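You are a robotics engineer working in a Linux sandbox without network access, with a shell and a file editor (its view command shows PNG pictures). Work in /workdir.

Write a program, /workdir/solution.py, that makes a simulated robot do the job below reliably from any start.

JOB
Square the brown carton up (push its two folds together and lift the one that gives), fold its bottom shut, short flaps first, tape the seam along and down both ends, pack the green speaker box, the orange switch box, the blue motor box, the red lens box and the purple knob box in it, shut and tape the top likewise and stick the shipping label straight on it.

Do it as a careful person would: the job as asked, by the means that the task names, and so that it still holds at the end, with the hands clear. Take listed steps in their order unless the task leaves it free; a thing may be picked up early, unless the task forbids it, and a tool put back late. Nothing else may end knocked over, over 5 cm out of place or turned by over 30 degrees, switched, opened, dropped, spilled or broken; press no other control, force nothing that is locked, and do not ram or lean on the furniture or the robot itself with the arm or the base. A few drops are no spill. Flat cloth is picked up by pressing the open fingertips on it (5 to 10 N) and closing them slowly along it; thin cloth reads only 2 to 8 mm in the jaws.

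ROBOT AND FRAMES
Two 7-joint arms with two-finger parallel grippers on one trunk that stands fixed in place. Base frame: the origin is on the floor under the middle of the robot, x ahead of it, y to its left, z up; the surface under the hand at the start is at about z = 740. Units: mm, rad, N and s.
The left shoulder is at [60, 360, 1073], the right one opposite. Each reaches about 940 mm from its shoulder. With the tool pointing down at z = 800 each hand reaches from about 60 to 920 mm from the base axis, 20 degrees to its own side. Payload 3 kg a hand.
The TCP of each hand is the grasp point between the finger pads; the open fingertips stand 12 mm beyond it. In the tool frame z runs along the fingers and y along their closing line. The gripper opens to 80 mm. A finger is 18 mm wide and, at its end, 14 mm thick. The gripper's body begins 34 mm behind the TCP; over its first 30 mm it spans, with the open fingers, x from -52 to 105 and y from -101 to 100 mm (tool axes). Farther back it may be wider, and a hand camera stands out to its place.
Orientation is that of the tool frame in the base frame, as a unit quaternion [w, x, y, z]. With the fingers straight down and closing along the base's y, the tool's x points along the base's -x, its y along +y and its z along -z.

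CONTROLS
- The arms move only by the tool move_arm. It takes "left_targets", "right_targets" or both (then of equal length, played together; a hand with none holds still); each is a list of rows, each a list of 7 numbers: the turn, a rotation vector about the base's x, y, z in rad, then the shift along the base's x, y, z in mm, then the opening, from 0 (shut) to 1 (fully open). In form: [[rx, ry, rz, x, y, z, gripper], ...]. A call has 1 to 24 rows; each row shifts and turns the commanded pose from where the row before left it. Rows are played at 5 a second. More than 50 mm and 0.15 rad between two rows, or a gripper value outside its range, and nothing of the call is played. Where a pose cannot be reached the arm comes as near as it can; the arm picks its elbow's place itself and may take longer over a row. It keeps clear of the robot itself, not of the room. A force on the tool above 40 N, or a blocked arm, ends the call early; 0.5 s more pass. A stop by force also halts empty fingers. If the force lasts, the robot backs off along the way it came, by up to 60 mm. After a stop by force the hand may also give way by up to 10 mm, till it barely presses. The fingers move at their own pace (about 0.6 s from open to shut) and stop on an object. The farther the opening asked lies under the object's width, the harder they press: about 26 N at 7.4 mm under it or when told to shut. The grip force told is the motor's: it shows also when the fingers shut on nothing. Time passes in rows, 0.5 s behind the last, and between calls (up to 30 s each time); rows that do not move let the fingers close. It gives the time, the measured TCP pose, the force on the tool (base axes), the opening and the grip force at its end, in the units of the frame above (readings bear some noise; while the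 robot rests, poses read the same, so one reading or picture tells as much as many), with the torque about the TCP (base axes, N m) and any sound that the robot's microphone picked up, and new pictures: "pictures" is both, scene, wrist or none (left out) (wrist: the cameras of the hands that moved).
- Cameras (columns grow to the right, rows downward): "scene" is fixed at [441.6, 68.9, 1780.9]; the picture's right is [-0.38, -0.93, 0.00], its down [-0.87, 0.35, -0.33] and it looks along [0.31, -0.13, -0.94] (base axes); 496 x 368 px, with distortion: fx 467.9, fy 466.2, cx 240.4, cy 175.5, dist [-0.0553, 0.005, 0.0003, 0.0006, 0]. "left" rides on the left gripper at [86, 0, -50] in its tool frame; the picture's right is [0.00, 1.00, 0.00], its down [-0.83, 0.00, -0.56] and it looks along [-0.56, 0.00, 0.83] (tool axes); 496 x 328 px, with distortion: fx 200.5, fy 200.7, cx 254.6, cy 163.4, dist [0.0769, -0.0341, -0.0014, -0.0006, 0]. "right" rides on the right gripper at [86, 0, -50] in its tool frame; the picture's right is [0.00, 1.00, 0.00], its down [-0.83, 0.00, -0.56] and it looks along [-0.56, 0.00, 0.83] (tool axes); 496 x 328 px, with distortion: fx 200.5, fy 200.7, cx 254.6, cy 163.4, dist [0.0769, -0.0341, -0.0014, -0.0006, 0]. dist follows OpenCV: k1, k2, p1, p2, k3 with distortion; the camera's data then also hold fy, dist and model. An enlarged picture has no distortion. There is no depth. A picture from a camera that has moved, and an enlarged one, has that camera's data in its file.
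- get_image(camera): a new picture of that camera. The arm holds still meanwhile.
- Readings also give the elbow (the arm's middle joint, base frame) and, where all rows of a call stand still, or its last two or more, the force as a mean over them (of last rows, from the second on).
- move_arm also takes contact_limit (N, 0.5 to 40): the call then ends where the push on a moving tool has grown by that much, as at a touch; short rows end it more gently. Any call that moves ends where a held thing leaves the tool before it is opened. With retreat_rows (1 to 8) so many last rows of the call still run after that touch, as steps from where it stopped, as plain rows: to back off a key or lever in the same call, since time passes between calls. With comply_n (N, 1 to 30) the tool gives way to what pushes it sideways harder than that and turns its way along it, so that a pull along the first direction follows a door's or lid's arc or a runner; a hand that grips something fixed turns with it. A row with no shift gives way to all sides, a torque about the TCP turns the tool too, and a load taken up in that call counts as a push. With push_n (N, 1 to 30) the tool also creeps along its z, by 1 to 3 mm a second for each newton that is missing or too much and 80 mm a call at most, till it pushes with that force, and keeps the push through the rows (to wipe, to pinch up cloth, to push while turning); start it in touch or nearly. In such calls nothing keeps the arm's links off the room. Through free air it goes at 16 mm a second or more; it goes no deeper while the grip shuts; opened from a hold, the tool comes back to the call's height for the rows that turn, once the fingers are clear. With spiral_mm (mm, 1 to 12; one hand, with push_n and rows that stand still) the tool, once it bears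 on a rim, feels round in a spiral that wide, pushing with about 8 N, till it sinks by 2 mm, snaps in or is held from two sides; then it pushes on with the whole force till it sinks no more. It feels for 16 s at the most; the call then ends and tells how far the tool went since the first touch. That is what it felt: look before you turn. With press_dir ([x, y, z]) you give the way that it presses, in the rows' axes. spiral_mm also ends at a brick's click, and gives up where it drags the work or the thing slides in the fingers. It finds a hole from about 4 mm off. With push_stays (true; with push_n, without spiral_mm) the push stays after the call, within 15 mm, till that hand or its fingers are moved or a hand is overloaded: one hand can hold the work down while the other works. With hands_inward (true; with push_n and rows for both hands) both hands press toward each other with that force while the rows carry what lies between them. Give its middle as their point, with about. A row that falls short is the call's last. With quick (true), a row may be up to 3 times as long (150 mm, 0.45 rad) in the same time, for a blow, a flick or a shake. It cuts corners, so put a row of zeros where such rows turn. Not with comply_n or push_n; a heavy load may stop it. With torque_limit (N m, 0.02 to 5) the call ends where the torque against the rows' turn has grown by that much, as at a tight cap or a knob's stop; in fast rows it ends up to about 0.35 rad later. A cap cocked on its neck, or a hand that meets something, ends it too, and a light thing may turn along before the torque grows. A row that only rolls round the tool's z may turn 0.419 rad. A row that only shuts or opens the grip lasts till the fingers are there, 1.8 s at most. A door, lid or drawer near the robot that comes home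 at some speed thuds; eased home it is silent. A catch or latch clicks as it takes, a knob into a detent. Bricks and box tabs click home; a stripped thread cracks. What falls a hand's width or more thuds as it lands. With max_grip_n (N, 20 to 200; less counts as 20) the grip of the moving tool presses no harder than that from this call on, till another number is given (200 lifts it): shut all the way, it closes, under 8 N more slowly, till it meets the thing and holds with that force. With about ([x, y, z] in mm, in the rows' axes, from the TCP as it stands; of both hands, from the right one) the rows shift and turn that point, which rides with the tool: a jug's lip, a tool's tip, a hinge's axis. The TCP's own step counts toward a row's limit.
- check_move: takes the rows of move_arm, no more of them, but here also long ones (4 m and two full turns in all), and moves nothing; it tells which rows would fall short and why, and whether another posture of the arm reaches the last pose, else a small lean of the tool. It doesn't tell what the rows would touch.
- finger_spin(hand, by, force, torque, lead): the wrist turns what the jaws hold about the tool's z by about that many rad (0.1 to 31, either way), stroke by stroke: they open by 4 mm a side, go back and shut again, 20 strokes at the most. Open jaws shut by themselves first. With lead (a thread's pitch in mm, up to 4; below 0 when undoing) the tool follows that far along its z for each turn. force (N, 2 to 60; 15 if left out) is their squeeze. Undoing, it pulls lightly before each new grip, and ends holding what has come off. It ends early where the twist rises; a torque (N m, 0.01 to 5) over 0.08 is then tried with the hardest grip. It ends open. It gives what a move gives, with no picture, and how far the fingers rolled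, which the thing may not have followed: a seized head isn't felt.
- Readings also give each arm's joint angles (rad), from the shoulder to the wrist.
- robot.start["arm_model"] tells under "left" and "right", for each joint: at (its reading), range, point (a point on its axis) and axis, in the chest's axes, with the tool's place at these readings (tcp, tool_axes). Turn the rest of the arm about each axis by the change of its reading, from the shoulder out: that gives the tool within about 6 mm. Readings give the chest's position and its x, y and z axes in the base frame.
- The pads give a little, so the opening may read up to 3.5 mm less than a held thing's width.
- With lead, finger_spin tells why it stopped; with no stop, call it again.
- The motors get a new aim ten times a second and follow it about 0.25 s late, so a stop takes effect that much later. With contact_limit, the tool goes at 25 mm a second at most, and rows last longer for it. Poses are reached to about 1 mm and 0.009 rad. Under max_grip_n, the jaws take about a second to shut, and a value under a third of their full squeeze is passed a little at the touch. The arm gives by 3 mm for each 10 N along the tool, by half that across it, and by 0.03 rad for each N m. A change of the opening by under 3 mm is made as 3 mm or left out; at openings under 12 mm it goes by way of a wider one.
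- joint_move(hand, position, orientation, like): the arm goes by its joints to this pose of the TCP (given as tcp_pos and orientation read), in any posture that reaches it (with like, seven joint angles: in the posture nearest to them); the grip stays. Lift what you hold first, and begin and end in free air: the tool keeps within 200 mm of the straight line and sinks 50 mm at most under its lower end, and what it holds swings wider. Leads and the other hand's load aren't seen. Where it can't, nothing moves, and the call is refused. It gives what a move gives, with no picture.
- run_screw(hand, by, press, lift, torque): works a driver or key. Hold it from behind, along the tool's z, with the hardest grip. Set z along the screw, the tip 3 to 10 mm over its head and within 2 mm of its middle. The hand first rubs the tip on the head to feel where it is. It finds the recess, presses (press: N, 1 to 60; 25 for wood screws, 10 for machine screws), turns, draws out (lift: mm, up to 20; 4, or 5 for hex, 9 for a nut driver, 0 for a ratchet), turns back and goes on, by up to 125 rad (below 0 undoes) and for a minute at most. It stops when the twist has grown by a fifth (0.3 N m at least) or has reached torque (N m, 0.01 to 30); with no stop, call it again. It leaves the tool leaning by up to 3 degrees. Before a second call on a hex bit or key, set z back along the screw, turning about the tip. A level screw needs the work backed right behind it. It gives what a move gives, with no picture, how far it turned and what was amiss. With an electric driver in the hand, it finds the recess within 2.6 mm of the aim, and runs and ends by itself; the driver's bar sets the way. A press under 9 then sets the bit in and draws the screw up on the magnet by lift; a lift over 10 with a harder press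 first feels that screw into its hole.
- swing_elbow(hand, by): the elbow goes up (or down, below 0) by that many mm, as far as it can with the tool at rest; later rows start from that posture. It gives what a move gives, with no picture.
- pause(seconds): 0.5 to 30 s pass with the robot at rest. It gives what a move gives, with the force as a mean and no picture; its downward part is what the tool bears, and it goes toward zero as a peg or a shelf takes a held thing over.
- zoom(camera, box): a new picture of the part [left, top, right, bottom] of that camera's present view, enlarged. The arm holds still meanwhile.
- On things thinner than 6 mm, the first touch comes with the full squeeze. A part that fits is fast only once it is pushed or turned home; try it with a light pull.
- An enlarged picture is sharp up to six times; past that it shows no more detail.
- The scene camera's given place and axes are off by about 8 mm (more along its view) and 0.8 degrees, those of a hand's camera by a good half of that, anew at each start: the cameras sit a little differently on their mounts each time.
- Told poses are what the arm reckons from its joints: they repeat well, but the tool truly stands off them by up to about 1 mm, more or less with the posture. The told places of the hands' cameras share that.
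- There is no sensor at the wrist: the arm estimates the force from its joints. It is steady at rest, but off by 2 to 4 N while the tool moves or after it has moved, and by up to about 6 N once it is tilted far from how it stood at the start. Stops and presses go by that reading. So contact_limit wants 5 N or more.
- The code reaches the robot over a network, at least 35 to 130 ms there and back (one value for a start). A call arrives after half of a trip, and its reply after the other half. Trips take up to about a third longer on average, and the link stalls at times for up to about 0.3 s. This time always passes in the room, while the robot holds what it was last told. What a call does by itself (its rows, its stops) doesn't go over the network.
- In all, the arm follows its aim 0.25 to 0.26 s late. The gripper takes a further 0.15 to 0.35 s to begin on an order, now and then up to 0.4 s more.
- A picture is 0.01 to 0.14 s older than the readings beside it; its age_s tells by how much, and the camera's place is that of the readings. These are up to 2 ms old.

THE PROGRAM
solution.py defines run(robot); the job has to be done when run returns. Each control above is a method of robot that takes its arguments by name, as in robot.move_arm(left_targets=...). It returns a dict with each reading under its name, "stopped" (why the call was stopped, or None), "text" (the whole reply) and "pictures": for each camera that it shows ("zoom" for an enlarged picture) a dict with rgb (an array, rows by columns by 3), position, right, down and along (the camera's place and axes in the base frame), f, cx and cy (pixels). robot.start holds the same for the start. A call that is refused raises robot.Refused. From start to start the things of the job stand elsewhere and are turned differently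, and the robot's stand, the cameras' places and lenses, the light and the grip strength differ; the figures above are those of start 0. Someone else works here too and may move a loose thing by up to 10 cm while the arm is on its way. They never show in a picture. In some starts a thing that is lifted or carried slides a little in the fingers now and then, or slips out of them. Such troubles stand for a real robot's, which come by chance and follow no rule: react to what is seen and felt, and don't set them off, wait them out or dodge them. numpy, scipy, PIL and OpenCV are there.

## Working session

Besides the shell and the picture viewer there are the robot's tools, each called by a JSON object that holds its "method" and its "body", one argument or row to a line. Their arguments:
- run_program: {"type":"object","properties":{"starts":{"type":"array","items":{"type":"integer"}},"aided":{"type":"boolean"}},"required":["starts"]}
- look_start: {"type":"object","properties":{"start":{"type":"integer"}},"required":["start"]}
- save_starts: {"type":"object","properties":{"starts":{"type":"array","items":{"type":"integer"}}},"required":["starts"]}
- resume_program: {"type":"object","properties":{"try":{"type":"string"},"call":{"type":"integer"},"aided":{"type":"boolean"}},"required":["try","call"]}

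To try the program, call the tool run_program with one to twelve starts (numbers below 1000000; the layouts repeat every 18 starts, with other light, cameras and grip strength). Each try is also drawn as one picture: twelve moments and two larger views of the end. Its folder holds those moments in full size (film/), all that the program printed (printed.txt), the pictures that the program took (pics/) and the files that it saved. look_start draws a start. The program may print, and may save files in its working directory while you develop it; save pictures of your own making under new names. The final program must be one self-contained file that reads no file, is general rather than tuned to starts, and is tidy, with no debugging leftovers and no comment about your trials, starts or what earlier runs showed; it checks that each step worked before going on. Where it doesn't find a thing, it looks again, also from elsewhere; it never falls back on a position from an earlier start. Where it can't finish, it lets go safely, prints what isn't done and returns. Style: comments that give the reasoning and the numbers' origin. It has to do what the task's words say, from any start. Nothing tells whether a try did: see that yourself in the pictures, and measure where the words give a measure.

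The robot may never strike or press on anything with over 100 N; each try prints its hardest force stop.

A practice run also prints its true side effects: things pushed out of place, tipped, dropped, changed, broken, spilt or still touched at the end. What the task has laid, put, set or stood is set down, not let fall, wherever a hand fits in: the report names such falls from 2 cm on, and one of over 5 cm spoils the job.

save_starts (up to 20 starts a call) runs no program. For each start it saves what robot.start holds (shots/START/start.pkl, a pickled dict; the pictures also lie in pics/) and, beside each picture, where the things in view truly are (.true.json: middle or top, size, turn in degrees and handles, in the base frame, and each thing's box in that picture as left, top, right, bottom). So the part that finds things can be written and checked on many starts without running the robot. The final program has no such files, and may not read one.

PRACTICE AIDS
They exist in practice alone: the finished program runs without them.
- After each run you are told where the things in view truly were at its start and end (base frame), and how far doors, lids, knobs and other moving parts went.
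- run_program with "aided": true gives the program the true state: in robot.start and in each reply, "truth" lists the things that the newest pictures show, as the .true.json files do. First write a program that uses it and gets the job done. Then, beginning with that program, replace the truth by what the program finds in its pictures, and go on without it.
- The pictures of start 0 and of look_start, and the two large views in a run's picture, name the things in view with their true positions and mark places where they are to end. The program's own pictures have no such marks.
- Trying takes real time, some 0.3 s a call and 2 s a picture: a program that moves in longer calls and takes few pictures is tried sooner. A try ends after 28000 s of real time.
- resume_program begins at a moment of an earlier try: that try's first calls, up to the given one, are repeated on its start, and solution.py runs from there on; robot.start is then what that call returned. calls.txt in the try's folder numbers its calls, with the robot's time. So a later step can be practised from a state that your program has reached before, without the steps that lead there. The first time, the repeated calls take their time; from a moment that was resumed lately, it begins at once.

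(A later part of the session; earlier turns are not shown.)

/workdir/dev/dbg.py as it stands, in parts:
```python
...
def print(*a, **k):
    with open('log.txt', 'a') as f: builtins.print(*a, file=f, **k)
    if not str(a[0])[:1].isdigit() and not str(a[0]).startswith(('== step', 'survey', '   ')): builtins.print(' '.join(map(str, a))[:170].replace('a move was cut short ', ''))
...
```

View /workdir/runs/097_start11012/film.png

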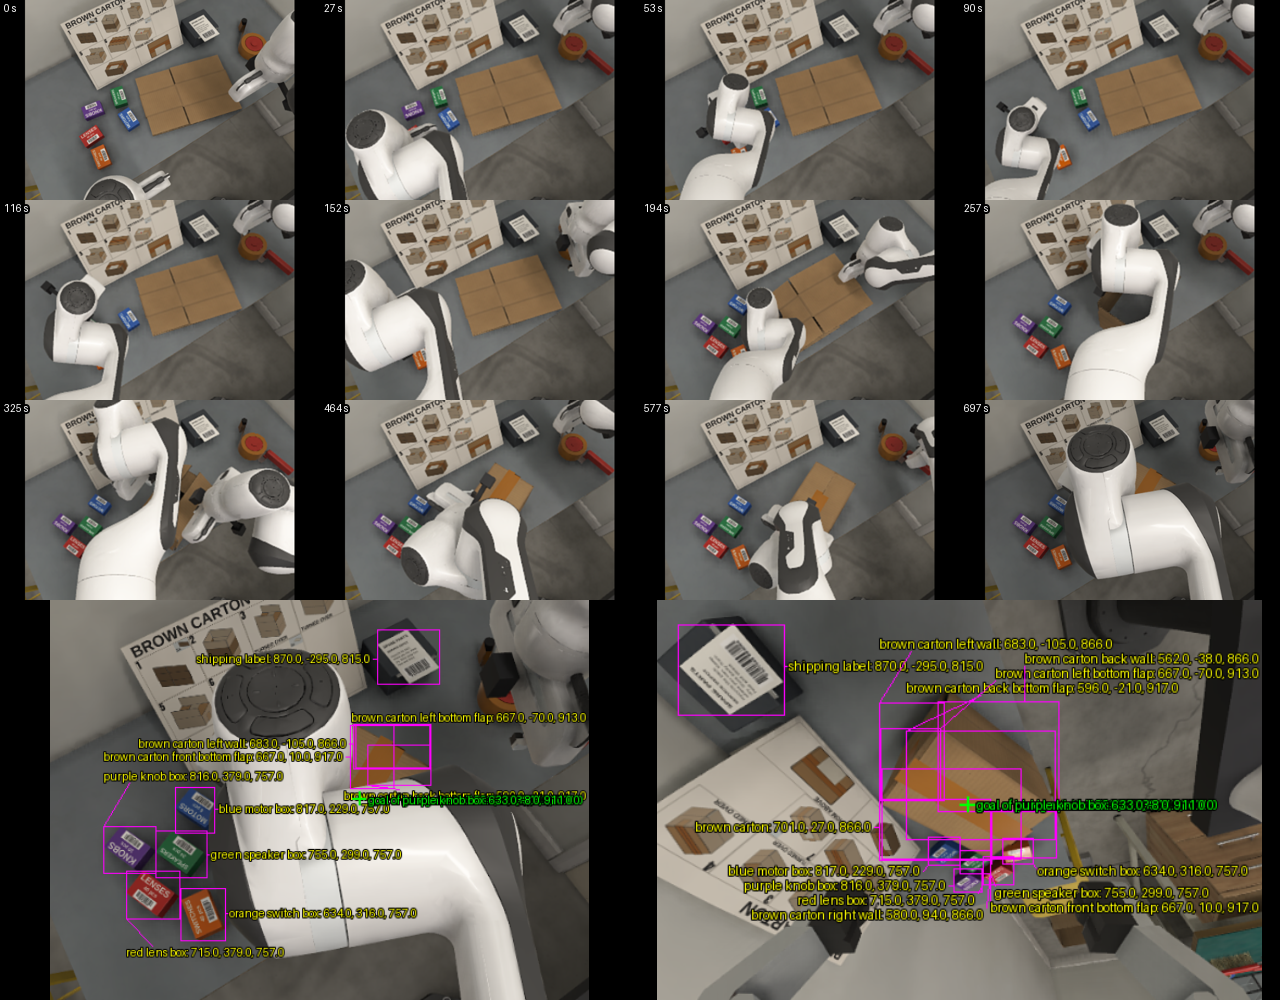

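```bash
cd /workdir && python3 - <<'E'
import numpy as np
def seq(run):
    L=[l.split() for l in open('/workdir/runs/%s/calls.txt'%run)]
    return [(int(l[0]),l[3][0],float(l[1])-float(k[1]),float(l[1])) for k,l in zip(L,L[1:])]
import glob,json
for run in ('095_start11016','095_start11001','095_start11018'):
    a=seq(run)
    # look_for_gun shows as three single right-hand pictures, two calls apart
    g=[x[0] for x in a if x[1]=='g']
    print(run,'gun looks',[(n,round(a[n-2][3])) for n in g if n+2 in g and n+4 in g and n+1 not in g and n+3 not in g and n-1 not in g],'strips',[(x[0],round(x[3])) for x in a if x[1]=='m' and x[2]>15])
E
```

```text
095_start11016 gun looks [(419, 774), (441, 816), (460, 850)] strips [(288, 559), (744, 1369), (864, 1581)]
095_start11001 gun looks [(372, 700), (391, 738)] strips [(236, 458), (357, 673), (678, 1263), (798, 1475)]
095_start11018 gun looks [] strips [(247, 479), (366, 685), (650, 1215), (769, 1422)]
```

View /workdir/runs/095_start11016/film.png

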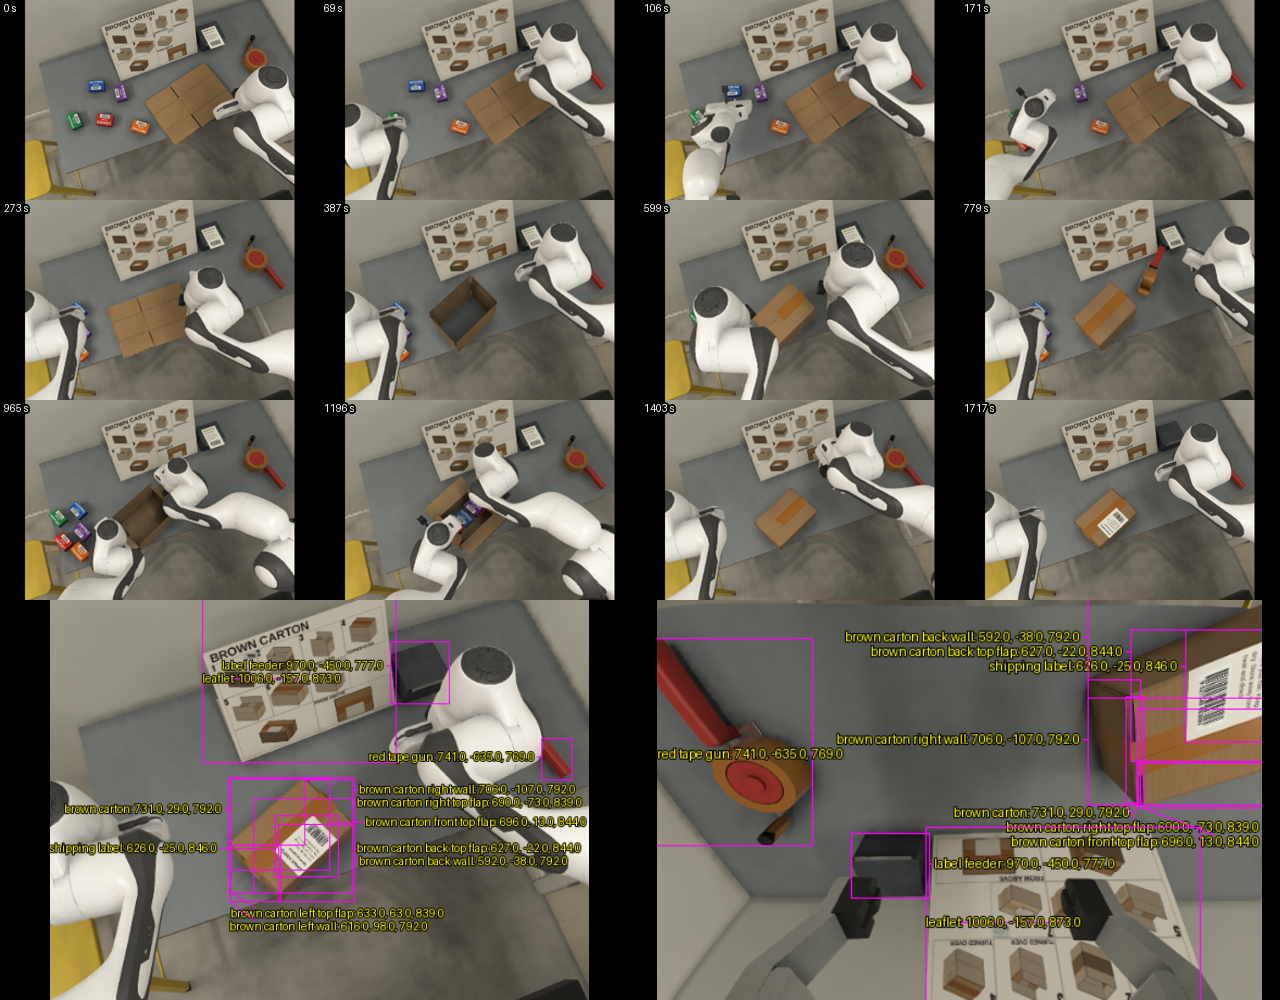

